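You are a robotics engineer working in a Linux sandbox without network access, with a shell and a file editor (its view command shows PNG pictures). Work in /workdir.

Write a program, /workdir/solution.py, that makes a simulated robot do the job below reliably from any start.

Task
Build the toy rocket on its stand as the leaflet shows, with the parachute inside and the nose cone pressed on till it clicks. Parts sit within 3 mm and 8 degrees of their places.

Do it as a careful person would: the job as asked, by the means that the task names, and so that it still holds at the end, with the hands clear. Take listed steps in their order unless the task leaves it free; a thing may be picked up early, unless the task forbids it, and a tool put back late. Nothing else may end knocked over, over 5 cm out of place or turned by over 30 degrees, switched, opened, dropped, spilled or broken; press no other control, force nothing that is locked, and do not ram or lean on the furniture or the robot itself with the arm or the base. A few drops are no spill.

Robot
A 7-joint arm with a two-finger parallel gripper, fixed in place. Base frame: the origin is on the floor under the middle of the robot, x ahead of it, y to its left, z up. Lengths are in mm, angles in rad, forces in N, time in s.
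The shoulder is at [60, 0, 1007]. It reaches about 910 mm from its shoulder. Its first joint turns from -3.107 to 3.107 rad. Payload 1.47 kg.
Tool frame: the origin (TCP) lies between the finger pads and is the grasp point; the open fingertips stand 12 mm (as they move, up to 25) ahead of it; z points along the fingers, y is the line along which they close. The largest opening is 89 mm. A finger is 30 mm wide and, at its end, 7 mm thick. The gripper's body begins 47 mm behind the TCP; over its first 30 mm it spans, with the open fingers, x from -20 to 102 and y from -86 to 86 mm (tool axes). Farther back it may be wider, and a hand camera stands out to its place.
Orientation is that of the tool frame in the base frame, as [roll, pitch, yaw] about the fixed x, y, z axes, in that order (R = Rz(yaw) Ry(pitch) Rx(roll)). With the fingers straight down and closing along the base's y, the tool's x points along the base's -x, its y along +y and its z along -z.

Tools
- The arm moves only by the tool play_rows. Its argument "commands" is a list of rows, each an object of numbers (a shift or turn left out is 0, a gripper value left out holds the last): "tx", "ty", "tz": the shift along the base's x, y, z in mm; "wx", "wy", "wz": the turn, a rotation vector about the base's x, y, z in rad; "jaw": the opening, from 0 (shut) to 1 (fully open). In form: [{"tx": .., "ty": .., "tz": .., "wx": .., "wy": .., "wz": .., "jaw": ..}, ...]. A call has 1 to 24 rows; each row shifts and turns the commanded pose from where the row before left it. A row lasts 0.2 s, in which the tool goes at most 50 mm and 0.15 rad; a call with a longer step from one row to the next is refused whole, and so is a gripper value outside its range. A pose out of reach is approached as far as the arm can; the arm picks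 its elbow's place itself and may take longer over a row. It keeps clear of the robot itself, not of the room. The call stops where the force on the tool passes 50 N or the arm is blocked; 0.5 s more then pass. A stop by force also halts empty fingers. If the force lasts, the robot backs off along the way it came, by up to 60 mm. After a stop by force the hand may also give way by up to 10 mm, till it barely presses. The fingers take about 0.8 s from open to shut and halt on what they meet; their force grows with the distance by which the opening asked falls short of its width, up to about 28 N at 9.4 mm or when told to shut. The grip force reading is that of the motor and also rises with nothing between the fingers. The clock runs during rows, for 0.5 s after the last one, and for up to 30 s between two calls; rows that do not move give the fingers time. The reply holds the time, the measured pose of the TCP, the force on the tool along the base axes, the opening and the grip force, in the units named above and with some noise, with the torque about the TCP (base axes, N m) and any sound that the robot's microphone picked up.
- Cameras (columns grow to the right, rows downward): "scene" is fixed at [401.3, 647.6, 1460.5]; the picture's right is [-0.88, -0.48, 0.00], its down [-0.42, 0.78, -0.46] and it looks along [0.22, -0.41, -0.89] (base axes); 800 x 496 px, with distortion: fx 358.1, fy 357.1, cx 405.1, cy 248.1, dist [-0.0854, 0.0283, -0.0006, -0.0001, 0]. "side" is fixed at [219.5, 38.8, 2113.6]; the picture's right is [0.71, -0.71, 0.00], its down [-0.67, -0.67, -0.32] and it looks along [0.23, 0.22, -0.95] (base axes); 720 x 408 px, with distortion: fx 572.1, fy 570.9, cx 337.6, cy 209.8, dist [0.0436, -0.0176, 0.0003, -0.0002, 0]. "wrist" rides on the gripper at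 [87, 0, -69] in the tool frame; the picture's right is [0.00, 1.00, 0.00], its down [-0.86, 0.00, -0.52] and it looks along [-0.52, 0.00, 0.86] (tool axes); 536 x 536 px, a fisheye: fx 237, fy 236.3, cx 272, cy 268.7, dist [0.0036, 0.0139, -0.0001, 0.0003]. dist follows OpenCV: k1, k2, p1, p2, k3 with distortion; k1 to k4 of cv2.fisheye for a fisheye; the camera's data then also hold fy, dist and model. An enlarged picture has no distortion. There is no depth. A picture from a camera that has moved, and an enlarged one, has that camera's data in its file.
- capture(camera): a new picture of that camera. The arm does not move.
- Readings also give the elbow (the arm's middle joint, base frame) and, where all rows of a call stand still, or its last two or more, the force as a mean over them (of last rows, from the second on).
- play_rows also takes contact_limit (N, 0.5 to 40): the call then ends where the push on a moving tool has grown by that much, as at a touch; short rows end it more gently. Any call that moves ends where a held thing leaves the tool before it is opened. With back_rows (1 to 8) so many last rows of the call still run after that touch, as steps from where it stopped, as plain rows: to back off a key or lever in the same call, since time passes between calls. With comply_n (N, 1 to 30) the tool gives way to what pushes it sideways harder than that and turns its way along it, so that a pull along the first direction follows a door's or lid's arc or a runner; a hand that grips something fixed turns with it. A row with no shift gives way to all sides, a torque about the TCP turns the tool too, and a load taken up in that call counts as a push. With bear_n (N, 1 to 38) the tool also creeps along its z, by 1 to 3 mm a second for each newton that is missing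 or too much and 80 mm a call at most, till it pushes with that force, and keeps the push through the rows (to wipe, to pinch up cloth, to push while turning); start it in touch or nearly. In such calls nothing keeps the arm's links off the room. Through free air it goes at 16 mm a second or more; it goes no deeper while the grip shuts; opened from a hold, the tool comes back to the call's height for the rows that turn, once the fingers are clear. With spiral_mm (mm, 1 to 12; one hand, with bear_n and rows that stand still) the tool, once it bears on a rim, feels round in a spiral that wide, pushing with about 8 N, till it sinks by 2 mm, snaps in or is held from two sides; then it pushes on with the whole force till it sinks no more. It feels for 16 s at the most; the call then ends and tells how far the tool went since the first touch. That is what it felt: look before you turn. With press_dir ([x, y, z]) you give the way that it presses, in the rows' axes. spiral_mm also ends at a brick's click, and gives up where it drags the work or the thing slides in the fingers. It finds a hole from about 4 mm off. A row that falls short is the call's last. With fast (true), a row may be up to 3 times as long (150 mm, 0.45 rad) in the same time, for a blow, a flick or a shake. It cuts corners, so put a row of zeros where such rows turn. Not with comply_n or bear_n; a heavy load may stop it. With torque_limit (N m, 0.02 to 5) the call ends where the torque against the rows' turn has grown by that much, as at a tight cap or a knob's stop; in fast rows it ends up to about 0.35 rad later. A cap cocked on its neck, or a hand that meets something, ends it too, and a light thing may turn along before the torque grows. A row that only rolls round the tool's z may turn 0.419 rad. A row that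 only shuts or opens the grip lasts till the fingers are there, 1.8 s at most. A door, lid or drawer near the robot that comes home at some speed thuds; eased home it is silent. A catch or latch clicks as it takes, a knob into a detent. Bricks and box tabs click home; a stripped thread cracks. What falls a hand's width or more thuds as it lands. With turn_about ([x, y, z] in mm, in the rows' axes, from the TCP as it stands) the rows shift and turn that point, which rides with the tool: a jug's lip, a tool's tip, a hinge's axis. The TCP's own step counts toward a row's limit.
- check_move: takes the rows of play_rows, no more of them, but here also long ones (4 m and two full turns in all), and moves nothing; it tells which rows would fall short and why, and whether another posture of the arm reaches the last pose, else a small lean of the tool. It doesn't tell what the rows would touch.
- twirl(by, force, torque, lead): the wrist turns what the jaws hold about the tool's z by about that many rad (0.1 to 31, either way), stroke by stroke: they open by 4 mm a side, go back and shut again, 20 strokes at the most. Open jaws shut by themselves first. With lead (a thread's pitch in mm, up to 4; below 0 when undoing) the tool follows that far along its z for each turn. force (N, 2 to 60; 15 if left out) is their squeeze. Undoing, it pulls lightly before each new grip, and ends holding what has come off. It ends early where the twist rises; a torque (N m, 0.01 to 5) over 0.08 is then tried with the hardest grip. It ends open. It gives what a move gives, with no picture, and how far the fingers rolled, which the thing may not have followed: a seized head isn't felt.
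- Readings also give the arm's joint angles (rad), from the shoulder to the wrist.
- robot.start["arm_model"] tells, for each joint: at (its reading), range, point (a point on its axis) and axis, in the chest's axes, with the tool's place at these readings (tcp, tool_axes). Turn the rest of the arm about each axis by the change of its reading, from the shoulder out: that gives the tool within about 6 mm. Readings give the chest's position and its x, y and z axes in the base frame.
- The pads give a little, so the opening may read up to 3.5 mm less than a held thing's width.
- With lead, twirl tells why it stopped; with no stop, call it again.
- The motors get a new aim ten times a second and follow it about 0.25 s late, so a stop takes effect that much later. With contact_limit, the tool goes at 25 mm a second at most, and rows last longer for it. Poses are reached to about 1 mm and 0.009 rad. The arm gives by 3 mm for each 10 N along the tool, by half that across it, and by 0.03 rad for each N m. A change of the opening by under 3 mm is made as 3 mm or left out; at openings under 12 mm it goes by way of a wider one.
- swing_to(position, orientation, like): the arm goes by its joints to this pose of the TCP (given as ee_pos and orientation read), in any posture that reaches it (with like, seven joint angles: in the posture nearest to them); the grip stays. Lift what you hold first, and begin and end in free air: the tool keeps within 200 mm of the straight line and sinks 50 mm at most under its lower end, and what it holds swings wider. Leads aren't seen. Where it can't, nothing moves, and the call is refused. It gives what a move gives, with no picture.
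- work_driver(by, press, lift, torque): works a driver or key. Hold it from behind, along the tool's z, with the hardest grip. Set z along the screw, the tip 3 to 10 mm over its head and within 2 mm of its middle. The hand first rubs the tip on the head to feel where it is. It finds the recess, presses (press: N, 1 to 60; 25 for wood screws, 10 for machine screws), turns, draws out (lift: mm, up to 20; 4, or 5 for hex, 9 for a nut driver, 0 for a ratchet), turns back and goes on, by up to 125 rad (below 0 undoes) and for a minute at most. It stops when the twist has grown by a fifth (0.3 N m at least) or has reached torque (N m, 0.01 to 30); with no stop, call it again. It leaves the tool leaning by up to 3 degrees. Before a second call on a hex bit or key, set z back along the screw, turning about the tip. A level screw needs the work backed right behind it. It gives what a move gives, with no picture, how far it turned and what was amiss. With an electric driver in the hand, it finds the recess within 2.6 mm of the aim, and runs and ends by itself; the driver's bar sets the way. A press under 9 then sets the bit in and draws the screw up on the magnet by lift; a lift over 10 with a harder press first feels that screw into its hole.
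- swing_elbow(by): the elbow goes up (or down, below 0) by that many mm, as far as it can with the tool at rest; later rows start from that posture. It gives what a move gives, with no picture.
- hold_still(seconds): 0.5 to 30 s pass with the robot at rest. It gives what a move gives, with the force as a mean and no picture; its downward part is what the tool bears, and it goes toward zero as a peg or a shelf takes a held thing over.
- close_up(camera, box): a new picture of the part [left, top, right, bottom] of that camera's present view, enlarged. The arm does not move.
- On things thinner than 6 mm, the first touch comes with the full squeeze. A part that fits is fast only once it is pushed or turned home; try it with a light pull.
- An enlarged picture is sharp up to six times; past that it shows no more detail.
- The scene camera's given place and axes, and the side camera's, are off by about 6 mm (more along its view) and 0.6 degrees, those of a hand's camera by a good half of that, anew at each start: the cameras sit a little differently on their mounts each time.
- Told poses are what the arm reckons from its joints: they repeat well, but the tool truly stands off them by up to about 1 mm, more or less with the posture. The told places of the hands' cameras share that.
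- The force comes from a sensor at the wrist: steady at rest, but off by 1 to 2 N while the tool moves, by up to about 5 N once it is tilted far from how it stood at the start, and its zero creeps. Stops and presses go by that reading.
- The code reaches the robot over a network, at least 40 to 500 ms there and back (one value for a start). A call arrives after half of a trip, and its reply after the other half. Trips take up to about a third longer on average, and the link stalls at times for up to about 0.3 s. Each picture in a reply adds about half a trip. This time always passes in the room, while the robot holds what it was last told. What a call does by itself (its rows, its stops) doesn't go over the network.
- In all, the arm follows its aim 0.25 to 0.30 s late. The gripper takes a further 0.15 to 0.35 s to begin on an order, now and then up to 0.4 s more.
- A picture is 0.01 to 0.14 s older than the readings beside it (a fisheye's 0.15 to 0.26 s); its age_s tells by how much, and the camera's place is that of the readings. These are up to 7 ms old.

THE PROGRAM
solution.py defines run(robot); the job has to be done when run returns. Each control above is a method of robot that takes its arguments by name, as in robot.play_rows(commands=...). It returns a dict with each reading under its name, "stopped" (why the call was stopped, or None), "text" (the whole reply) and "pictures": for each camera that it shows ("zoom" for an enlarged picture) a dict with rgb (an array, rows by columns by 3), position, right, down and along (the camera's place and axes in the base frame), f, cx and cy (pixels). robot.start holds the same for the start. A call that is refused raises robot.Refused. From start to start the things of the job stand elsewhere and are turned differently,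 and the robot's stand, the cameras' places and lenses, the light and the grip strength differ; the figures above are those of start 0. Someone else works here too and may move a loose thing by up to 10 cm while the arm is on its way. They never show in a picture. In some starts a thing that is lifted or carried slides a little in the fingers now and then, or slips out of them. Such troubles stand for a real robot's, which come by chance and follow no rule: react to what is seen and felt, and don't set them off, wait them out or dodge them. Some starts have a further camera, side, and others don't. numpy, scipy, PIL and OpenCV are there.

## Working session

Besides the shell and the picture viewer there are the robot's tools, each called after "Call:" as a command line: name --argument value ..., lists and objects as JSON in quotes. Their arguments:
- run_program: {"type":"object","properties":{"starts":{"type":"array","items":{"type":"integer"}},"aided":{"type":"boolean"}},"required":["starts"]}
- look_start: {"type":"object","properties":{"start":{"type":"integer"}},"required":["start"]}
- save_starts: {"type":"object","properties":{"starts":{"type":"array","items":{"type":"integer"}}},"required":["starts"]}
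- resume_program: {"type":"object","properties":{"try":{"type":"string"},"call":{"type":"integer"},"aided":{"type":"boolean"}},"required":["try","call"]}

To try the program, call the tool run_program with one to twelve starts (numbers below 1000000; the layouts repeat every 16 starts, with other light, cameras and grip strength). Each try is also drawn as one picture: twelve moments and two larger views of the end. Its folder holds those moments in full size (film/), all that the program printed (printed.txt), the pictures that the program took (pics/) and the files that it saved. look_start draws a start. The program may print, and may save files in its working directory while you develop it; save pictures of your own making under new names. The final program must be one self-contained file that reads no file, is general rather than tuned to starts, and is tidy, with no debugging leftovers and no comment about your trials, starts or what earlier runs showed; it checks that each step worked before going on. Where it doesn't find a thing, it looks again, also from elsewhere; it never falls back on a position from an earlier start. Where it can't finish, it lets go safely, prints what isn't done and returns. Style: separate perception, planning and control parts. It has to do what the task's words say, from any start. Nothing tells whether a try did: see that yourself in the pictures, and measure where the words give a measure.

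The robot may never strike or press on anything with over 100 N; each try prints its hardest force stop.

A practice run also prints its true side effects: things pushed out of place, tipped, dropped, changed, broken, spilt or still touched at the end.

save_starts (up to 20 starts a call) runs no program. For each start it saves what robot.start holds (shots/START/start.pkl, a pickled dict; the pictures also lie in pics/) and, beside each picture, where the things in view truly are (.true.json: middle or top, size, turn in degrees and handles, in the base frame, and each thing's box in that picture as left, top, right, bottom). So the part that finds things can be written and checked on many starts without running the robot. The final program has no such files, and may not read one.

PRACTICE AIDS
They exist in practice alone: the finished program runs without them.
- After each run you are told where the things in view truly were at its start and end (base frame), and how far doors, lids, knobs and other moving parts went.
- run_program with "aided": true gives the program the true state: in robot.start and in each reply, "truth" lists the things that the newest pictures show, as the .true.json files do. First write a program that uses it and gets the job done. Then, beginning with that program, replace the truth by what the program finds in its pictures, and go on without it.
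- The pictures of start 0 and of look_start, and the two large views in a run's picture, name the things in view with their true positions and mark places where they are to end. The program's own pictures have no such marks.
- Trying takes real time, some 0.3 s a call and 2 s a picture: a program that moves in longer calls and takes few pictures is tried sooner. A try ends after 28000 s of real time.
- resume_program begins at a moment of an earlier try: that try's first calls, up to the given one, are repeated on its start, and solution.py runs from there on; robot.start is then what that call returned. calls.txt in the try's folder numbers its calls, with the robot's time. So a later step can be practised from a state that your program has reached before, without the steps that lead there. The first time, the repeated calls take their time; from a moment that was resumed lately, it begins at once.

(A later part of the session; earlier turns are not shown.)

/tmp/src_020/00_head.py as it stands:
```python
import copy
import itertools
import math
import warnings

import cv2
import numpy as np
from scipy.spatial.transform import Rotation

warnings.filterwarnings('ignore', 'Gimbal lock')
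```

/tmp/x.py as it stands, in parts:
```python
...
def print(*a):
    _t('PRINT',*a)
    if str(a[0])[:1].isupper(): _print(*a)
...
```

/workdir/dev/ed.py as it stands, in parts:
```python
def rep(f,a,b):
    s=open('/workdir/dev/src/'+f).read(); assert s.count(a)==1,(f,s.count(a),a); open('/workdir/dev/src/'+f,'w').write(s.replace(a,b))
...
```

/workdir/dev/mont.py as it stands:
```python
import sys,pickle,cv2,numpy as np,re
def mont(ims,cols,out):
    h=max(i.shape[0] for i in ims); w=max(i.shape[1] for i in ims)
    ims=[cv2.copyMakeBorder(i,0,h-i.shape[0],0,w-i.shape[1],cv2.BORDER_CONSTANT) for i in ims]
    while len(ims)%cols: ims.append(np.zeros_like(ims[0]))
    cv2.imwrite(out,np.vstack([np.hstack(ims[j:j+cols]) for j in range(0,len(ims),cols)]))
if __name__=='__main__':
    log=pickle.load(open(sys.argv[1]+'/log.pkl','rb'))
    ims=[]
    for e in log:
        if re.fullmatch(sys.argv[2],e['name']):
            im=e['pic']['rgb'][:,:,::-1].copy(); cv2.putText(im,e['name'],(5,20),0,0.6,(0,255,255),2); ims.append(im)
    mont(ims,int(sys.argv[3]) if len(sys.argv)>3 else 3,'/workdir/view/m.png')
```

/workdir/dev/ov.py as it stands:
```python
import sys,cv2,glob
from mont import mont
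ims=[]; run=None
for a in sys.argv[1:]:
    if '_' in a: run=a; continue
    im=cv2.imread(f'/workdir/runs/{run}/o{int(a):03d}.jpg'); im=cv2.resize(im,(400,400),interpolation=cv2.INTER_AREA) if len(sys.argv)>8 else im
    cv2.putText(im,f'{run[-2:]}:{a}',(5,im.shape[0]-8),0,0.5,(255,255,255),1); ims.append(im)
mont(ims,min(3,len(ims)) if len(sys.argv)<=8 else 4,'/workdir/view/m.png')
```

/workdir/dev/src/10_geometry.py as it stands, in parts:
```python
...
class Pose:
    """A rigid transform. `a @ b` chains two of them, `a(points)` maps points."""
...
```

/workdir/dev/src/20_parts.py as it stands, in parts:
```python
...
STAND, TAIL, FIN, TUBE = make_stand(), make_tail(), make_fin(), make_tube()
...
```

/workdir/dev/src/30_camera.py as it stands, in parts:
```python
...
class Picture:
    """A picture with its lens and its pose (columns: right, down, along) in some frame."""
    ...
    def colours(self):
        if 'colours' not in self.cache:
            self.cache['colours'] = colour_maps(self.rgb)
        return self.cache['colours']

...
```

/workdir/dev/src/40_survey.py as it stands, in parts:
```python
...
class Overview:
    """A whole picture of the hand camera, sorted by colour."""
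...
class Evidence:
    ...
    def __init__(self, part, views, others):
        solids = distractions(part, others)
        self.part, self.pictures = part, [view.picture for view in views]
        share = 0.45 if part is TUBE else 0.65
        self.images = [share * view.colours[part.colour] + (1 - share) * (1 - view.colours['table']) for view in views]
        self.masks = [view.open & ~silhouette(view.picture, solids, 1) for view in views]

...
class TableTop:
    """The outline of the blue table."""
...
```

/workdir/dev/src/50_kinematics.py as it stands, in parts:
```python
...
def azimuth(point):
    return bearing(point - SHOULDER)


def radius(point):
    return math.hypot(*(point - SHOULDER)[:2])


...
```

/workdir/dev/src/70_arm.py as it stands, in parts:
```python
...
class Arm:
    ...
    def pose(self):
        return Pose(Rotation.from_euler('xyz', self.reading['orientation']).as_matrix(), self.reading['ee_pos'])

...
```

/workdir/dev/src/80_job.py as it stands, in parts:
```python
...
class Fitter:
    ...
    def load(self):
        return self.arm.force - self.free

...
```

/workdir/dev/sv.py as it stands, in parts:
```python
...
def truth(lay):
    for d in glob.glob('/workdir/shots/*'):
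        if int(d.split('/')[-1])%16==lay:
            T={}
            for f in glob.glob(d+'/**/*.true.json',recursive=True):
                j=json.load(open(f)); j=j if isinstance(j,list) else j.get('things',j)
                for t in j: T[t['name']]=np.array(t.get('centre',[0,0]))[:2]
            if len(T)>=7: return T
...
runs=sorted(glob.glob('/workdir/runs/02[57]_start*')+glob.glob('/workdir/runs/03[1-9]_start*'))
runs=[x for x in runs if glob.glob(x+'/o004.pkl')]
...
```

```bash
cd /workdir/dev && sed -n 300,455p src/80_job.py; cat sv.py svs.sh ed.py
```

```text
        self.fit_grip(held(self.bench.held.part.skin) - UP * 25)

    def sight(self, base, place):
        """Measures the held part and its base in one picture. Returns the tool's pose that seats the part."""
        bench, part = self.bench, self.bench.held.part
        picture, tool, seen = self.fit_grip(base.pose(base.part.skin[base.part.skin[:, 2] > base.part.height - 45]))
        if not seen:
            raise Trouble(f'the {part.name} sits askew in the fingers')
        pose, share = fit_resting(base.part, base.levelled, picture, self.screens(tool, base), 5, False)
        if share < 0.5:
            base.root.slack = 8
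            raise Trouble(f'the {base.part.name} is not where it was')
        bench.note(base, pose)
        seat = base.pose @ place
        if not part.period:
            seat = spun(seat, (seat.inv() @ tool @ bench.offset).yaw)
        return seat @ bench.offset.inv()

    def height_over_seat(self, thing):
        """How far above its seat a fitted part stands, or None if it is not seen there."""
        seat, depth = thing.base.pose @ thing.place, FITTINGS[thing.part].depth
        skin = seat(thing.part.skin)
        picture, tool = self.eyes.close(np.vstack([skin, skin + UP * (thing.pose.p[2] - seat.p[2])]), 8)
        screens = self.screens(tool, thing)
        height, share = fit_height(thing.part, seat, depth, picture, screens)
        if thing.part is PARACHUTE:     # an empty tube shows much the same edges, but not the colour
            share *= Sighting(PARACHUTE.shape, picture, screens).cover(raised(seat, height), PARACHUTE.colour) > 0
        if share < 0.45:
            return None
        thing.pose = raised(seat, height if height > 4 else 0)
        return height


# ======================================================================================
# The job: handling
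# ======================================================================================

GIVE = 0.15         # mm by which the arm yields to a newton across the tool


class Fitter:
    """Picks parts up, and fits them by feel."""

    def __init__(self, scout):
        self.scout, self.mover = scout, scout.mover
        self.arm, self.planner, self.bench = scout.arm, scout.planner, scout.bench
        self.free = np.zeros(3)     # the force that is read while nothing is touched

    @property
    def load(self):
        return self.arm.force - self.free

    def touch(self, depth):
        """Feels its way down by up to `depth` mm. Tells whether the hand, or its load, has come to bear."""
        self.arm.wait()
        self.free = self.arm.force
        for _ in range(round(depth / 0.8)):
            self.mover.slide(raised(self.arm.aim, -0.8), 1, rest=2)
            print('  touch', self.arm.pose.p.round(1), self.load.round(1))  #TRACE
            if self.load[2] > 1.0:
                return True
        return False

    def nudge(self, thing, tool, shift):
        """Pushes a thing along with the shut fingers. For a flat one they go just clear of what it lies on."""
        arm, mover = self.arm, self.mover
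        mover.travel(backed(tool, 70), 0)
        mover.slide(raised(tool, 2), 5, contact_limit=5)
        if mover.hand().height(tool) + TABLE - thing.floor < 4 and self.touch(6):
            tool = raised(arm.aim, 0.5 * self.load[2] + 0.7)
        mover.slide(tool, 2, rest=0)
        thing.pose = thing.pose.shifted(shift)
        self.bench.lose(thing)
        mover.slide(tool.shifted(shift), 4, contact_limit=6)
        mover.slide(backed(arm.aim, 70).shifted(-5 * unit(shift)), 12)

    def pick(self, thing, grip):
        arm, planner, bench = self.arm, self.planner, self.bench
        thing.misses.append(grip)
        aside = planner.sidestep(thing, bench.things())
        self.mover.travel(planner.approach(thing, grip), grip.opening)
        if not self.scout.measure(thing, 5):
            raise Trouble(f'the {thing.part.name} is not where it was')
        tool = raised(thing.pose @ grip.open, 1.5 * grip.by_edges)
        self.mover.slide(planner.approach(thing, grip), 10, rest=0)
        self.mover.slide(tool, 5, contact_limit=6)
        arm.settle(tool, np.zeros(3), 0.5)
        if grip.by_edges:
            self.touch(8)
        slip = (grip.open.p - thing.pose.inv()(arm.pose.p)) @ grip.open.R * [1, 0, 1]
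        arm.set_jaws(0)
        if not grip.width - 4 < arm.width < grip.width + 2.5 or arm.width < 1.4:
            arm.set_jaws(grip.opening)
            raise Trouble(f'the fingers did not close on the {thing.part.name}')
        bench.held, bench.grip, bench.offset = thing, grip, grip.shut.inv().shifted(slip)
        thing.base, thing.misses = None, []
        for pose in planner.lift(thing, arm.aim, aside):
            self.mover.slide(pose, 6)

    def thread_fin(self, seated, foot):
        """Feels the held fin into its slot.

        The slot's neck and lips have no lead-in, so the fin is drawn across the neck and eased inward.
        """
        axes, way, touch = (seated @ self.bench.offset).R, 0, 1.0
        for _ in range(48):
            error, force = (self.arm.pose(foot) - seated(foot)) @ axes, self.load @ axes
            inside = FITTINGS[FIN].depth - error[2]
            print('  inside', round(inside, 1), error.round(2)[:2], force.round(1))  #TRACE
            if force[2] < 1.8:
                if inside > touch + 3.5:
                    return
                step = [GIVE * force[0], GIVE * force[1] * (inside > touch + 0.5), min(-1.3, inside)]
            elif abs(force[0]) > 0.45 * force[2]:
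                step = [1.5 * GIVE * force[0], 0, 0]
            else:
                if way * error[1] > 1.6 or way * force[1] < -3.5:
                    way = -way
                way, touch = way or -math.copysign(1, error[1]), inside
                step = [GIVE * force[0] - 0.2, 0.55 * way, 0.7 * (force[2] > 4.5)]
            self.mover.slide(self.arm.aim.shifted(axes @ step), 1.5, rest=2)
        raise Trouble('the fin did not go into its slot')

    def lower(self, point, floor, most, seat=True, click=False):
        """Takes a point of the tool frame down to the height `floor`, giving way sideways where it is guided.

        With `seat`, it goes on till it bears firmly there; with `click`, till it has clicked too. It never
        pushes much harder than `most`. Returns how far above the floor it has ended.
        """
        arm, last = self.arm, math.inf
        if arm.pose(point)[2] - floor > 3 and self.load[2] < 2:
            arm.slide(raised(arm.aim, floor + 0.5 - arm.pose(point)[2]), 3, contact_limit=6, rest=2)
            self.mover.check()
        for _ in range(45):
            left, force = arm.pose(point)[2] - floor, self.load
            print('  press', round(left, 2), force.round(1))  #TRACE
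            firm = arm.clicked if click else left < 2.5 and force[2] > 5 and last - left < 0.4
            if firm or force[2] > most or left < (-4 if seat else 1.5):
                break
            last = left
            self.mover.slide(arm.aim.shifted(GIVE * force * [1, 1, 0] - UP * (2 + click)), 1.5, rest=2)
        if force[2] > 2:
            self.mover.slide(raised(arm.aim, 0.45 * (force[2] - 1)), 2, rest=0)
        return left

    def let_go(self, pose):
        """Opens the fingers and draws them back; the thing stays at `pose`."""
        thing = self.bench.held
        self.arm.set_jaws(self.bench.grip.width + RELEASE_SPARE)
        self.bench.held, thing.pose = None, pose
        self.mover.slide(backed(self.arm.aim, 45), 12)

    def release(self):
        """The last resort: lowers what is held till it rests on something, and lets go of it there."""
        arm = self.arm
        arm.slide(raised(arm.aim, -self.mover.hand().height(arm.aim)), 5, contact_limit=3)
exec(open('/workdir/dev/rp.py').read())
import pickle,re
def truth(lay):
    for d in glob.glob('/workdir/shots/*'):
        if int(d.split('/')[-1])%16==lay:
            T={}
            for f in glob.glob(d+'/**/*.true.json',recursive=True):
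                j=json.load(open(f)); j=j if isinstance(j,list) else j.get('things',j)
                for t in j: T[t['name']]=np.array(t.get('centre',[0,0]))[:2]
            if len(T)>=7: return T
NAMES={HOLDER:'fin holder',STAND:'rocket stand',NOSE:'nose cone',PARACHUTE:'rolled parachute',TAIL:'tail section',TUBE:'body tube'}
runs=sorted(glob.glob('/workdir/runs/02[57]_start*')+glob.glob('/workdir/runs/03[1-9]_start*'))
runs=[x for x in runs if glob.glob(x+'/o004.pkl')]
for run in runs[int(sys.argv[1])::2]:
    T=truth(int(run.split('start')[1])%16); views=[]
    for n in (1,2,3,4):
        d=pickle.load(open(f'{run}/o{n:03d}.pkl','rb')); v=Overview(Picture(d['data'],Pose(*d['cam'])),[]); v.open=d['open']; views.append(v)
    b=Bench(); b.table=TableTop(views); b.note(b.leaflet,find_leaflet(views,b.table)[0],10); out=[]
    for t in (b.holder,b.stand,b.nose,b.parachute,b.tail,b.tube):
        res=Evidence(t.part,views,b.things()).search(b.table); b.note(t,res[0][1],8)
        if t is b.holder:
            for f,p in zip(b.fins,b.slots()): f.base,f.pose,f.slack=b.holder,p,8
        tr=T.get(NAMES[t.part],res[0][1](t.part.centre)[:2]); dist=[np.linalg.norm(p(t.part.centre)[:2]-tr) for s,p in res]
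        good=max([s for (s,p),k in zip(res,dist) if k<25],default=0); bad=max([s for (s,p),k in zip(res,dist) if k>60],default=0)
        out.append('%.2f %.2f'%(good,bad))
    print(run.split('/')[-1],*out,flush=True)
cd /workdir/dev; (OMP_NUM_THREADS=1 python3 sv.py 0 > /tmp/s0.txt 2>&1 & OMP_NUM_THREADS=1 python3 sv.py 1 > /tmp/s1.txt 2>&1; wait)
cat /tmp/s0.txt /tmp/s1.txt > /tmp/s.txt; python3 - <<'PY'
import numpy as np
L=[l.split() for l in open('/tmp/s.txt')]; bad=[l for l in L if len(l)!=13]; print(bad[-3:]); L=[l for l in L if len(l)==13]; A=np.array([l[1:] for l in L],float); print(len(L))
for k,n in enumerate('holder stand nose para tail tube'.split()):
    g,b=A[:,2*k],A[:,2*k+1]; m=g-b; o=np.argsort(m)[:3]
    print(n,'true',np.percentile(g,[0,10,50]).round(2),'false',np.percentile(b,[50,90,100]).round(2),'margins',[(L[i][0][1:3]+L[i][0][9:],round(float(m[i]),2)) for i in o])
PY
def rep(f,a,b):
    s=open('/workdir/dev/src/'+f).read(); assert s.count(a)==1,(f,s.count(a),a); open('/workdir/dev/src/'+f,'w').write(s.replace(a,b))
def between(f,a,b,new):
    """replace from the start of a up to (not including) b"""
    s=open('/workdir/dev/src/'+f).read(); assert s.count(a)==1,(f,s.count(a),a); i=s.index(a); j=s.index(b,i+1) if b else len(s)
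    open('/workdir/dev/src/'+f,'w').write(s[:i]+new+s[j:])
```

```bash
cd /workdir && ls; ls tries 2>/dev/null | tail -5; cat dev/rp.py
```

```text
__pycache__
dev
pics
runs
shots
solution.py
start0
view
import glob,json,sys
import numpy as np
exec(''.join(open(f).read() for f in sorted(glob.glob('/workdir/dev/src/*.py'))))
class Run:
    def __init__(s,name):
        s.dir=f'/workdir/runs/{name}/pics/'
        z=sorted(glob.glob(s.dir+'*_zoom.png'))[:2]
        s.mount,s.share=fit_mount([Picture(s.data(int(f.split('/')[-1][:3]))) for f in z],88.8)
    def data(s,n):
        f=[f for f in glob.glob(s.dir+f'{n:03d}_*.png') if 'scene' not in f and 'side' not in f][0]
        d=json.load(open(f[:-3]+'json')); d['rgb']=cv2.imread(f)[:,:,::-1].copy(); return d
    def pic(s,n):
        d=s.data(n); tool=Picture(d).pose@CAMERA_MOUNT.inv()
        return Picture(d,tool@s.mount),tool
def r(v,n=1): return np.round(np.asarray(v,float),n).tolist()
TILES=[]
def tile(tag,shape,picture,pose,screens=()):
    im=picture.rgb[:,:,::-1].copy(); _,px,_=Sighting(shape,picture,screens).edges(pose)
    for u in px: cv2.circle(im,(int(u[0]*8),int(u[1]*8)),10,(0,255,0),-1,cv2.LINE_AA,3)
    k=330/max(im.shape[:2]); im=cv2.resize(im,None,fx=k,fy=k,interpolation=cv2.INTER_AREA)
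    c=np.zeros((330,330,3),np.uint8); c[:im.shape[0],:im.shape[1]]=im; cv2.putText(c,tag,(5,18),0,0.5,(0,255,255),2); TILES.append(c)
def show():
    ims=TILES+[0*TILES[0]]*(-len(TILES)%4)
    cv2.imwrite('/workdir/view/m.png',np.vstack([np.hstack(ims[i:i+4]) for i in range(0,len(ims),4)]))
```

```bash
cd /workdir/dev && grep -n "def lookout" -A22 src/60_plan.py; cat src/00_head.py; ls ../shots | head -40 | tr '\n' ' '; ls ../runs | tail -3; ls ../runs/033_start78 | head -20; head -c 1200 ../runs/033_start78/printed.txt
```

```text
390:    def lookout(self, point, hand, obstacles):
391-        """A tool pose from which the camera looks down on a point."""
392-        for height, back in itertools.product((150, 200, 260, 320), (95, 150, 30, 250)):
393-            distance = np.clip(radius(point) - back, 290, 620)
394-            pose = pose_of([*(SHOULDER + distance * heading(azimuth(point)))[:2], TABLE + height, 0, -0.3, 0])
395-            if hand.gap(pose, obstacles) > 25 and self.kinematics.posture(pose) is not None:
396-                return pose
397-        raise Trouble('there is no place to look from')
398-
399-    def waypoint(self, stance, height, inward):
400-        """A stance lifted to a height and drawn in, at least as far as the arm's reach asks."""
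401-        point = np.r_[stance[:2], max(stance[2], height)]
402-        for pull in np.arange(inward, 250, 20):
403-            distance = max(radius(point) - pull, min(radius(point), 400))
404-            lifted = np.r_[(SHOULDER + distance * heading(azimuth(point)))[:2], point[2], stance[3:]]
405-            if self.kinematics.posture(pose_of(lifted)) is not None:
406-                break
407-        return lifted
408-
409-    def route(self, joints, start, goal, hand, obstacles, headroom, by_joints, margin):
410-        """A way from the stance `start` to the tool pose `goal`: up, across and down; None if there is none.
411-
412-        It is a list of stances, each with the posture to swing into, or with None for a straight move.
"""Builds the toy rocket on its stand: tail section, four fins, body tube, parachute, nose cone.

Perception  finds the parts by colour in whole pictures of the hand camera, and measures them by
            fitting their edges in enlarged pictures.
Planning    chooses grips, places and routes that are in reach and touch nothing.
Control     moves the arm and the jaws, and takes the pictures.
The job     ties these together. Each part is measured, picked up, measured again in the fingers,
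            fitted by feel and looked over; what has moved or slipped is searched for and taken anew.

Lengths are in mm, angles in rad and forces in N; poses are in the base frame unless said otherwise.
"""
import copy
import itertools
import math
import warnings

import cv2
import numpy as np
from scipy.optimize import least_squares
from scipy.spatial.transform import Rotation

warnings.filterwarnings('ignore', 'Gimbal lock')
0 1 10 11 12 13 14 15 2 3 4 5 6 7 8 9 900001 900018 900035 900052 900069 900086 900103 900120 900137 900154 900171 900188 900205 900222 900239 900256 033_start85
033_start89
033_start90
calls.txt
film
film.png
o001.jpg
o001.pkl
o002.jpg
o002.pkl
o003.jpg
o003.pkl
o004.jpg
o004.pkl
o005.jpg
o005.pkl
o006.jpg
o006.pkl
o007.jpg
o007.pkl
o008.jpg
o008.pkl
o009.jpg
Trying again: the tail section slipped out of the fingers
Trying again: the body tube is not where it was
Trying again: the body tube is not where it was
Trying again: the body tube is not where it was
Trying again: the body tube is not where it was
Trying again: the body tube is not where it was
Trying again: the body tube is not where it was
Trying again: the body tube is not where it was
Trying again: the body tube is not where it was
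Trying again: the body tube is not where it was
Trying again: the body tube is not where it was
Trying again: the body tube is not where it was
Trying again: the body tube is not where it was
Trying again: the body tube is not where it was
Trying again: the body tube is not where it was
Trying again: the body tube is not where it was
Trying again: the body tube is not where it was
Trying again: the body tube is not where it was
Trying again: the body tube is not where it was
Trying again: the body tube is not where it was
Trying again: the body tube is not where it was
Trying again: the body tube is not where it was
Trying again: the body tube is not where it was
Trying again: the body tube is not where it was
Trying again: the body tube is not whe
```

```bash
cd /workdir/dev && python3 - <<'PY'
import glob,json
for d in sorted(glob.glob('/workdir/shots/*'),key=lambda d:int(d.split('/')[-1])%16):
    T=set()
    for f in glob.glob(d+'/**/*.true.json',recursive=True):
        j=json.load(open(f)); j=j if isinstance(j,list) else j.get('things',j)
        T|={t['name'] for t in j}
    print(d.split('/')[-1],int(d.split('/')[-1])%16,len(T),end=' | ')
print(T)
PY
```

```text
900256 0 8 | 0 0 6 | 900001 1 6 | 1 1 7 | 900018 2 7 | 2 2 6 | 3 3 6 | 900035 3 7 | 4 4 7 | 900052 4 6 | 5 5 7 | 900069 5 7 | 6 6 7 | 900086 6 6 | 900103 7 6 | 7 7 7 | 8 8 6 | 900120 8 7 | 9 9 6 | 900137 9 6 | 900154 10 6 | 10 10 7 | 900171 11 7 | 11 11 6 | 900188 12 8 | 12 12 7 | 13 13 6 | 900205 13 6 | 14 14 6 | 900222 14 6 | 900239 15 7 | 15 15 6 | {'rolled parachute', 'body tube', 'rocket stand', 'tail section', 'nose cone', 'rocket fin'}
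```

```bash
cd /workdir/dev && python3 - <<'PY'
s=open('sv.py').read()
s=s.replace("if len(T)>=7: return T","if len(T)>=6: return T")
s=s.replace("runs=[x for","runs=runs[::-1]\nruns=[x for")
open('sv.py','w').write(s)
PY
time bash svs.sh
```

```text
[]
47
holder true [0.77 0.8  0.85] false [0. 0. 0.] margins [('3274', 0.77), ('2542', 0.78), ('3390', 0.79)]
stand true [0.89 0.91 0.92] false [0.19 0.25 0.41] margins [('3268', 0.51), ('3378', 0.64), ('3385', 0.65)]
nose true [0.82 0.86 0.87] false [0.31 0.33 0.37] margins [('3272', 0.5), ('3161', 0.51), ('2539', 0.52)]
para true [0.54 0.57 0.62] false [0.32 0.33 0.36] margins [('3272', 0.21), ('2543', 0.23), ('2746', 0.24)]
tail true [0.   0.68 0.83] false [0.33 0.43 0.62] margins [('3376', -0.43), ('3378', 0.15), ('2744', 0.16)]
tube true [0.19 0.49 0.58] false [0.29 0.34 0.38] margins [('3376', -0.06), ('3378', -0.01), ('2744', 0.15)]
real	0m46.551s
user	1m28.529s
sys	0m0.712s
```

```bash
cd /workdir/dev && grep 033_start7[68] /tmp/s.txt; cat ../runs/033_start76/printed.txt | head -5; head -30 ../runs/033_start76/trace.txt | cut -c1-200; python3 - <<'PY'
import glob,json
for d in ['12','900188']:
    T={}
    for f in glob.glob('/workdir/shots/'+d+'/**/*.true.json',recursive=True):
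        j=json.load(open(f)); j=j if isinstance(j,list) else j.get('things',j)
        for t in j: T[t['name']]=t.get('centre')
    print(T)
PY
```

```text
033_start78 0.82 0.00 0.91 0.27 0.89 0.25 0.57 0.27 0.77 0.62 0.33 0.34
033_start76 0.89 0.00 0.93 0.00 0.90 0.34 0.57 0.27 0.00 0.43 0.19 0.25
The rocket is built.
>> survey
#1 t1 play_rows 2 [0.0, 0.0, 28.7]  [1.0] -> [450.2, -104.3, 1060.4] F [-0.4, 0.2, 0.1] w 88.8 q [-1.7, -0.7, 1.0, 2.0, 0.6, 1.6, 2.3] | 
#2 t4 swing_to 0 [0.0, 0.0, 0.0]   -> [475.6, -110.8, 1050.3] F [0.1, -0.2, -0.1] w 88.8 q [-0.3, -0.6, 0.0, 2.6, 0.0, 0.5, 0.0] | 
  view o001
>> travel
#6 t7 swing_to 0 [0.0, 0.0, 0.0]   -> [395.4, -269.0, 1049.9] F [-0.2, -0.3, 0.2] w 88.8 q [-0.7, -0.6, -0.0, 2.6, -0.0, 0.6, 0.0] | 
  view o002
>> travel
#8 t8 swing_to 0 [0.0, 0.0, 0.0]   -> [478.9, -95.4, 1049.7] F [-0.1, 0.1, 0.1] w 88.8 q [-0.2, -0.6, -0.0, 2.6, -0.0, 0.5, -0.0] | 
  view o003
>> travel
#10 t10 swing_to 0 [0.0, 0.0, 0.0]   -> [479.4, 96.8, 1049.5] F [0.2, 0.1, -0.1] w 88.8 q [0.2, -0.6, 0.0, 2.6, 0.0, 0.6, -0.0] | 
  view o004
  search fin holder 0.89U[465.0, -285.0] 0.52U[460.0, -252.0] 0.51U[470.0, -318.0]
  search stand 0.93U[535.0, -95.0] 0.34U[568.0, -90.0] 0.31U[535.0, -62.0]
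  search nose cone 0.90L[415.0, -5.0] 0.64U[404.0, 5.0] 0.41L[388.0, 21.0]
  search parachute 0.57U[317.0, 19.0] 0.51L[307.0, 24.0] 0.27L[511.0, -335.0]
  search tail section 0.43L[401.0, 190.0] 0.32U[386.0, 205.0] 0.28U[421.0, 175.0]
  search body tube 0.25L[565.0, -85.0] 0.25L[452.0, -215.0] 0.19U[420.0, 175.0]
>> advance tail section stand
>> place_stand
>> inspect stand
>> travel
#12 t13 swing_to 0 [0.0, 0.0, 0.0]   -> [441.5, -76.8, 889.8] F [-0.3, 0.2, 0.2] w 88.8 q [-0.2, -0.3, -0.0, 2.7, 0.0, 0.5, -0.0] | 
  view o005 fin h 0.91/0.7 stand 0.91/0.6 nose  0.82/0.9 parac 0.72/0.7 tail  0.21/1.0 body  0.22/1.0
  fit o006 stand share 0.86 at [535.4, -93.4, 740.2] yaw 93.2 axis [0.0, 0.001, 1.0] moved [0.4, 1.6, 0.2]
>> park
>> fetch tail section stand
>> inspect tail section
>> travel
{'rocket stand': [536.0, -94.0, 768.0], 'tail section': [346.0, 241.0, 776.0], 'rocket fin': [502.0, -323.0, 778.0], 'body tube': [415.0, 182.0, 787.0], 'rolled parachute': [321.0, 17.0, 771.0], 'nose cone': [414.0, -5.0, 759.0], 'fin holder': [464.0, -284.0, 752.0]}
{'rocket stand': [536.0, -94.0, 768.0], 'tail section': [346.0, 241.0, 776.0], 'rocket fin': [502.0, -323.0, 778.0], 'body tube': [415.0, 182.0, 787.0], 'rolled parachute': [321.0, 17.0, 771.0], 'nose cone': [414.0, -5.0, 759.0], 'fin holder': [464.0, -284.0, 752.0], 'leaflet': [780.0, -208.0, 873.0]}
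```

```bash
cd /workdir/dev && python3 ov.py 033_start76 1 2 3 4 2>&1 | tail -2; grep -n "search\|>> locate\|>> study\|fit o\|fallen" ../runs/033_start76/trace.txt | sed -n 7,30p | cut -c1-170
```

```text
26:  fit o006 stand share 0.86 at [535.4, -93.4, 740.2] yaw 93.2 axis [0.0, 0.001, 1.0] moved [0.4, 1.6, 0.2]
33:  fit o008 tail section share 0.27 at [382.4, 207.0, 759.8] yaw 162.1 axis [0.67, -0.742, 0.03] moved [-49.5, 36.5, -1.0]
34:>> locate tail section
36:  search tail section 0.81U[350.0, 239.0] 0.78L[344.0, 240.0] 0.46U[410.0, 174.0]
37:>> study tail section
42:  fit o010 tail section share 0.99 at [344.7, 240.8, 740.2] yaw 75.3 axis [0.001, -0.001, 1.0] moved [-5.0, 1.8, 0.2]
43:  fallen o011 tail section share 0.95 centre [344.7, 240.6, 777.1] up [0.0, -0.0, 1.0] 13s
49:  fit o013 tail section share 0.94 at [345.0, 240.2, 740.6] yaw 165.3 axis [0.0, 0.001, 1.0] moved [0.0, -0.4, 0.6]
67:  fit o016 stand share 0.89 at [535.5, -93.5, 740.3] yaw 93.2 axis [-0.001, 0.0, 1.0] moved [0.1, -0.1, 0.3]
92:  fit o019 fin holder share 1.00 at [463.6, -283.9, 739.5] yaw 98.0 axis [0.0, -0.0, 1.0] moved [-1.4, 1.1, -0.5]
107:  fit o020 fin share 0.97 at [498.1, -298.8, 752.0] yaw -82.4 axis [-0.002, 0.001, 1.0] moved [-0.2, 0.2, -0.0]
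119:  fit o023 tail section share 0.98 at [535.7, -93.2, 766.3] yaw 93.3 axis [-0.0, -0.0, 1.0] moved [0.2, 0.2, 0.3]
151:  fit o026 fin holder share 1.00 at [464.1, -284.0, 739.4] yaw -82.2 axis [0.0, -0.0, 1.0] moved [0.4, -0.1, -0.6]
162:  fit o027 fin share 0.98 at [434.8, -307.4, 752.0] yaw -82.4 axis [-0.003, 0.001, 1.0] moved [-0.5, 0.6, -0.0]
174:  fit o030 tail section share 0.97 at [535.7, -93.2, 766.5] yaw 93.3 axis [0.0, -0.001, 1.0] moved [0.0, 0.0, 0.5]
208:  fit o033 fin holder share 1.00 at [463.7, -283.7, 739.8] yaw -82.0 axis [0.0, 0.0, 1.0] moved [-0.3, 0.3, -0.2]
219:  fit o034 fin share 0.97 at [486.9, -215.9, 751.9] yaw -82.3 axis [-0.002, 0.002, 1.0] moved [0.0, -0.7, -0.0]
233:  fit o037 tail section share 0.97 at [535.7, -93.2, 766.8] yaw 93.5 axis [0.0, 0.0, 1.0] moved [-0.1, 0.0, 0.8]
268:  fit o040 fin holder share 1.00 at [463.9, -282.8, 739.2] yaw -81.6 axis [0.0, -0.0, 1.0] moved [0.1, 0.9, -0.8]
279:  fit o041 fin share 1.00 at [423.2, -224.5, 752.1] yaw -82.3 axis [-0.003, -0.001, 1.0] moved [0.4, -1.0, 0.1]
293:  fit o044 tail section share 0.93 at [535.3, -93.7, 766.8] yaw 93.8 axis [0.001, 0.0, 1.0] moved [-0.4, -0.5, 0.8]
320:  fit o046 tail section share 0.96 at [535.6, -93.7, 766.8] yaw 93.7 axis [0.001, 0.0, 1.0] moved [0.3, 0.0, 0.8]
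355:  fit o053 body tube share 0.15 at [567.8, -116.4, 761.2] yaw 99.2 axis [-0.162, 0.987, -0.006] moved [-7.9, 14.9, 0.4]
356:>> locate body tube
```

View /workdir/view/m.png

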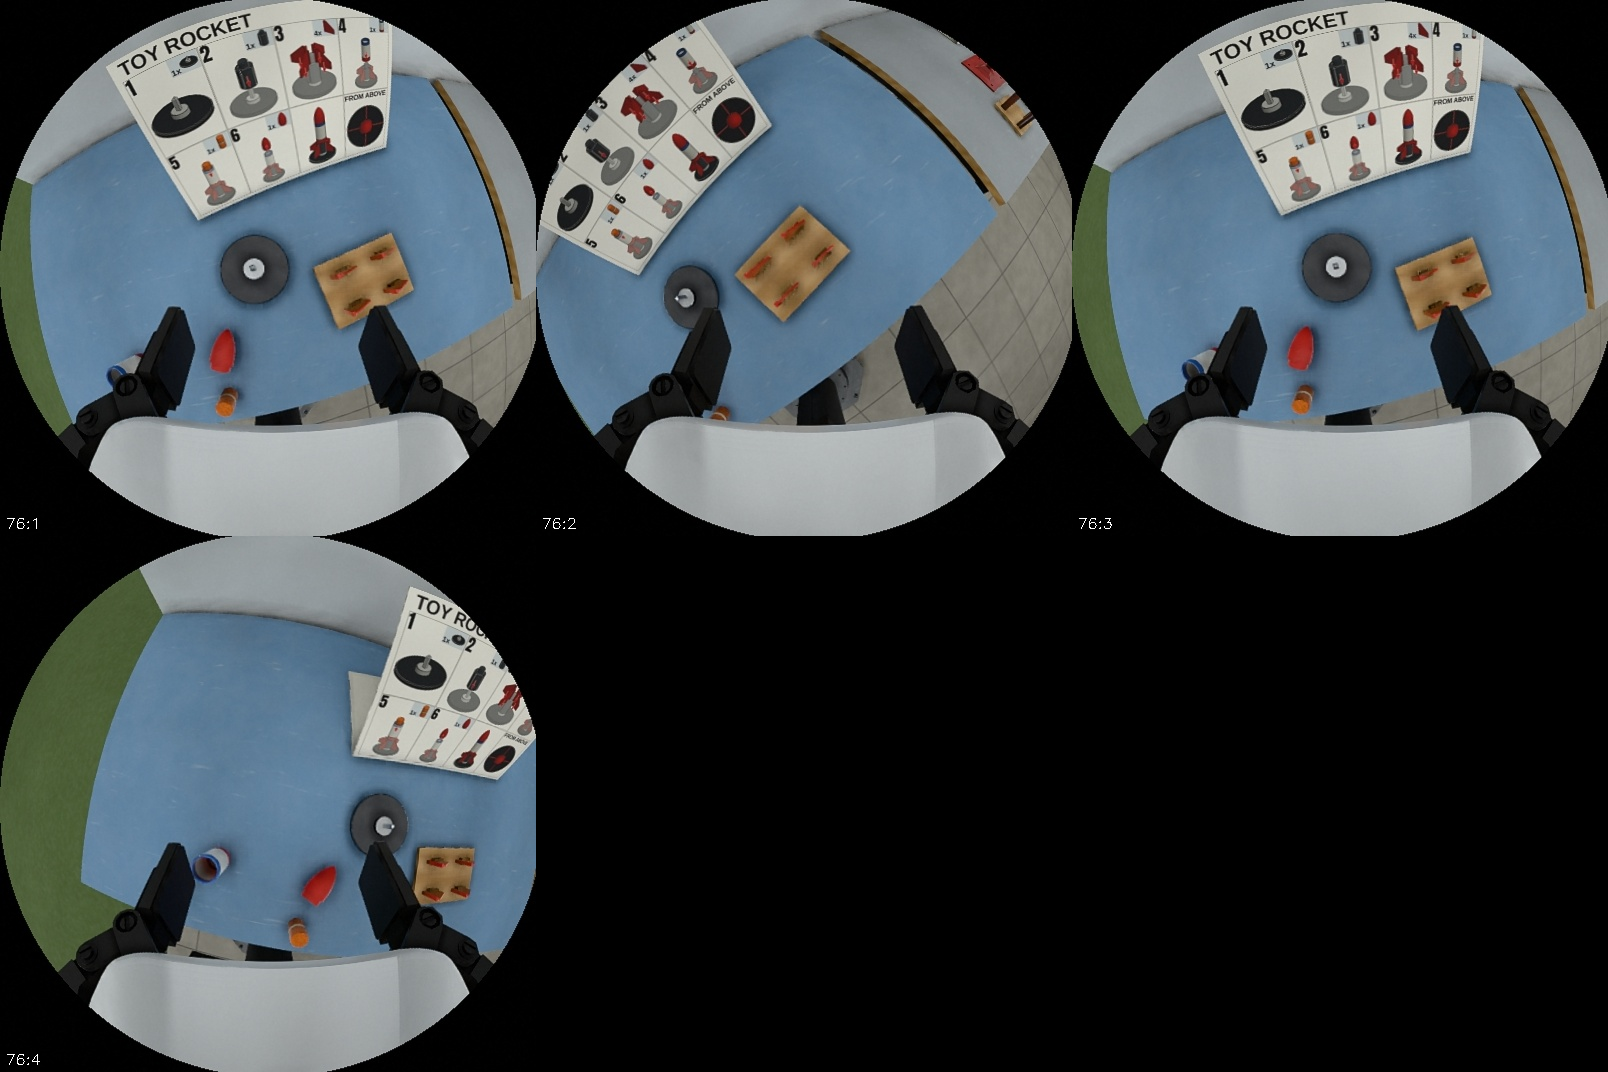

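```bash
cd /workdir/dev && cat > cov.py <<'PY'
exec(open('/workdir/dev/sv.py').read().split("for run in runs")[0])
seen={}
for run in runs:
    lay=int(run.split('start')[1])%16
    if lay in seen: continue
    T=truth(lay); views=[]
    for n in (1,2,3,4):
        d=pickle.load(open(f'{run}/o{n:03d}.pkl','rb')); v=Overview(Picture(d['data'],Pose(*d['cam'])),[]); v.open=d['open']; views.append(v)
    st=[azimuth(v.picture.pose.p) for v in views]; tb=TableTop(views)
    az={k[:6]:(round(azimuth(np.r_[p,0])-st[2],2),int(radius(np.r_[p,0]))) for k,p in T.items() if k not in('leaflet','rocket fin')}
    ca=[azimuth(np.r_[c,0])-st[2] for c in tb.corners]
    seen[lay]=1
    print(lay,'first %.2f mid %.2f full %.2f'%(st[0],st[2],azimuth(np.r_[tb.corners.mean(0),0])),'table %.2f %.2f'%(min(ca),max(ca)),min(az.values()),max(az.values()),'rmin',min(v[1] for v in az.values()))
PY
python3 cov.py | sort -n
```

```text
0 first 1.24 mid 0.58 full 0.57 table -0.87 1.11 (-0.3, 620) (0.54, 628) rmin 416
1 first 0.40 mid 0.85 full 0.58 table -1.26 0.98 (-0.12, 489) (0.38, 553) rmin 458
2 first 1.36 mid 0.70 full 0.43 table -1.13 1.13 (-0.33, 646) (0.47, 406) rmin 318
3 first 0.28 mid 0.78 full 0.65 table -1.10 1.02 (-0.33, 587) (0.38, 469) rmin 466
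4 first -1.39 mid -0.61 full -0.07 table -0.70 1.56 (0.08, 385) (0.66, 465) rmin 305
5 first 0.15 mid 0.62 full 0.44 table -1.03 1.21 (-0.55, 507) (0.46, 684) rmin 402
6 first 0.82 mid 0.38 full 0.50 table -0.83 1.32 (-0.27, 668) (0.59, 603) rmin 356
7 first 0.58 mid 0.36 full 0.44 table -0.77 1.27 (-0.35, 484) (0.33, 534) rmin 384
8 first -0.56 mid 0.13 full 0.38 table -0.60 1.39 (0.1, 504) (0.87, 471) rmin 410
9 first 0.51 mid 0.45 full 0.39 table -0.80 1.12 (-0.05, 584) (0.53, 450) rmin 450
10 first 0.48 mid 0.80 full 0.66 table -1.07 0.93 (-0.42, 580) (0.36, 501) rmin 501
11 first 0.06 mid 0.62 full 0.45 table -1.03 1.21 (-0.54, 572) (0.34, 469) rmin 317
12 first -0.26 mid -0.22 full -0.20 table -1.07 1.38 (-0.4, 493) (0.92, 374) rmin 261
13 first 0.00 mid 0.53 full 0.38 table -0.93 1.10 (-0.28, 498) (0.39, 493) rmin 493
14 first 0.32 mid 0.86 full 0.61 table -1.22 0.88 (-0.34, 573) (0.42, 441) rmin 441
15 first 0.64 mid 0.23 full 0.49 table -0.63 1.41 (-0.21, 698) (0.89, 533) rmin 389
```

```bash
cd /workdir/dev && grep -n "def calibrate" -A16 src/70_arm.py; grep -n "^TUBE\|^TAIL\|^NOSE\|^PARACHUTE\|^FIN \|^STAND\|^HOLDER\|^LEAFLET" -A1 src/20_parts.py | cut -c1-130; python3 - <<'PY'
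exec(open('ed.py').read())
rep('40_survey.py',"""        self.images = [share * view.colours[part.colour] + (1 - share) * (1 - view.colours['table']) for view in views]
""","""        floors = ['table'] + ['wood'] * (part in (STAND, TAIL, TUBE))
        self.images = [share * view.colours[part.colour]
                       + (1 - share) * (1 - np.max([view.colours[floor] for floor in floors], 0)) for view in views]
""")
PY
bash svs.sh
```

```text
150:    def calibrate(self):
151-        """Measures how the camera sits on the hand, by the open fingers, unless that is done."""
152-        if self.calibrated:
153-            return
154-        finger = np.array([[15, 52, 10], [-15, 44, 10], [-15, 44, -22], [8, 58, -24]])
155-        pictures = [self.close(self.arm.pose(finger * [1, side, 1]), 12)[0] for side in (-1, 1)]
156-        mount, share = fit_mount(pictures, self.arm.width)
157-        if share > 0.6:
158-            self.mount, self.calibrated = mount, share > 0.8
159-
160-    def close(self, points, margin):
161-        """An enlarged picture of these points (base frame) and of `margin` mm around them."""
162-        view = Picture(self.lens, self.arm.pose @ self.mount)
163-        pixels = view.project(points)
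164-        pixels = pixels[view.shows(pixels)]
165-        if not len(pixels):
166-            raise Trouble('the hand camera does not show the place')
177:STAND, TAIL, FIN, TUBE = make_stand(), make_tail(), make_fin(), make_tube()
178:PARACHUTE, NOSE, HOLDER, LEAFLET = make_parachute(), make_nose(), make_holder(), make_leaflet()
179-
[]
47
holder true [0.77 0.8  0.85] false [0. 0. 0.] margins [('3274', 0.77), ('2542', 0.78), ('3390', 0.79)]
stand true [0.89 0.91 0.92] false [0.19 0.25 0.41] margins [('3268', 0.51), ('3378', 0.64), ('3385', 0.65)]
nose true [0.82 0.86 0.87] false [0.31 0.33 0.37] margins [('3272', 0.5), ('3161', 0.51), ('2539', 0.52)]
para true [0.54 0.57 0.62] false [0.32 0.33 0.36] margins [('3272', 0.21), ('2543', 0.23), ('2746', 0.24)]
tail true [0.   0.68 0.83] false [0.33 0.42 0.62] margins [('3376', -0.41), ('2744', 0.17), ('3378', 0.17)]
tube true [0.19 0.48 0.58] false [0.27 0.3  0.41] margins [('3376', -0.06), ('3378', 0.04), ('2744', 0.16)]
```

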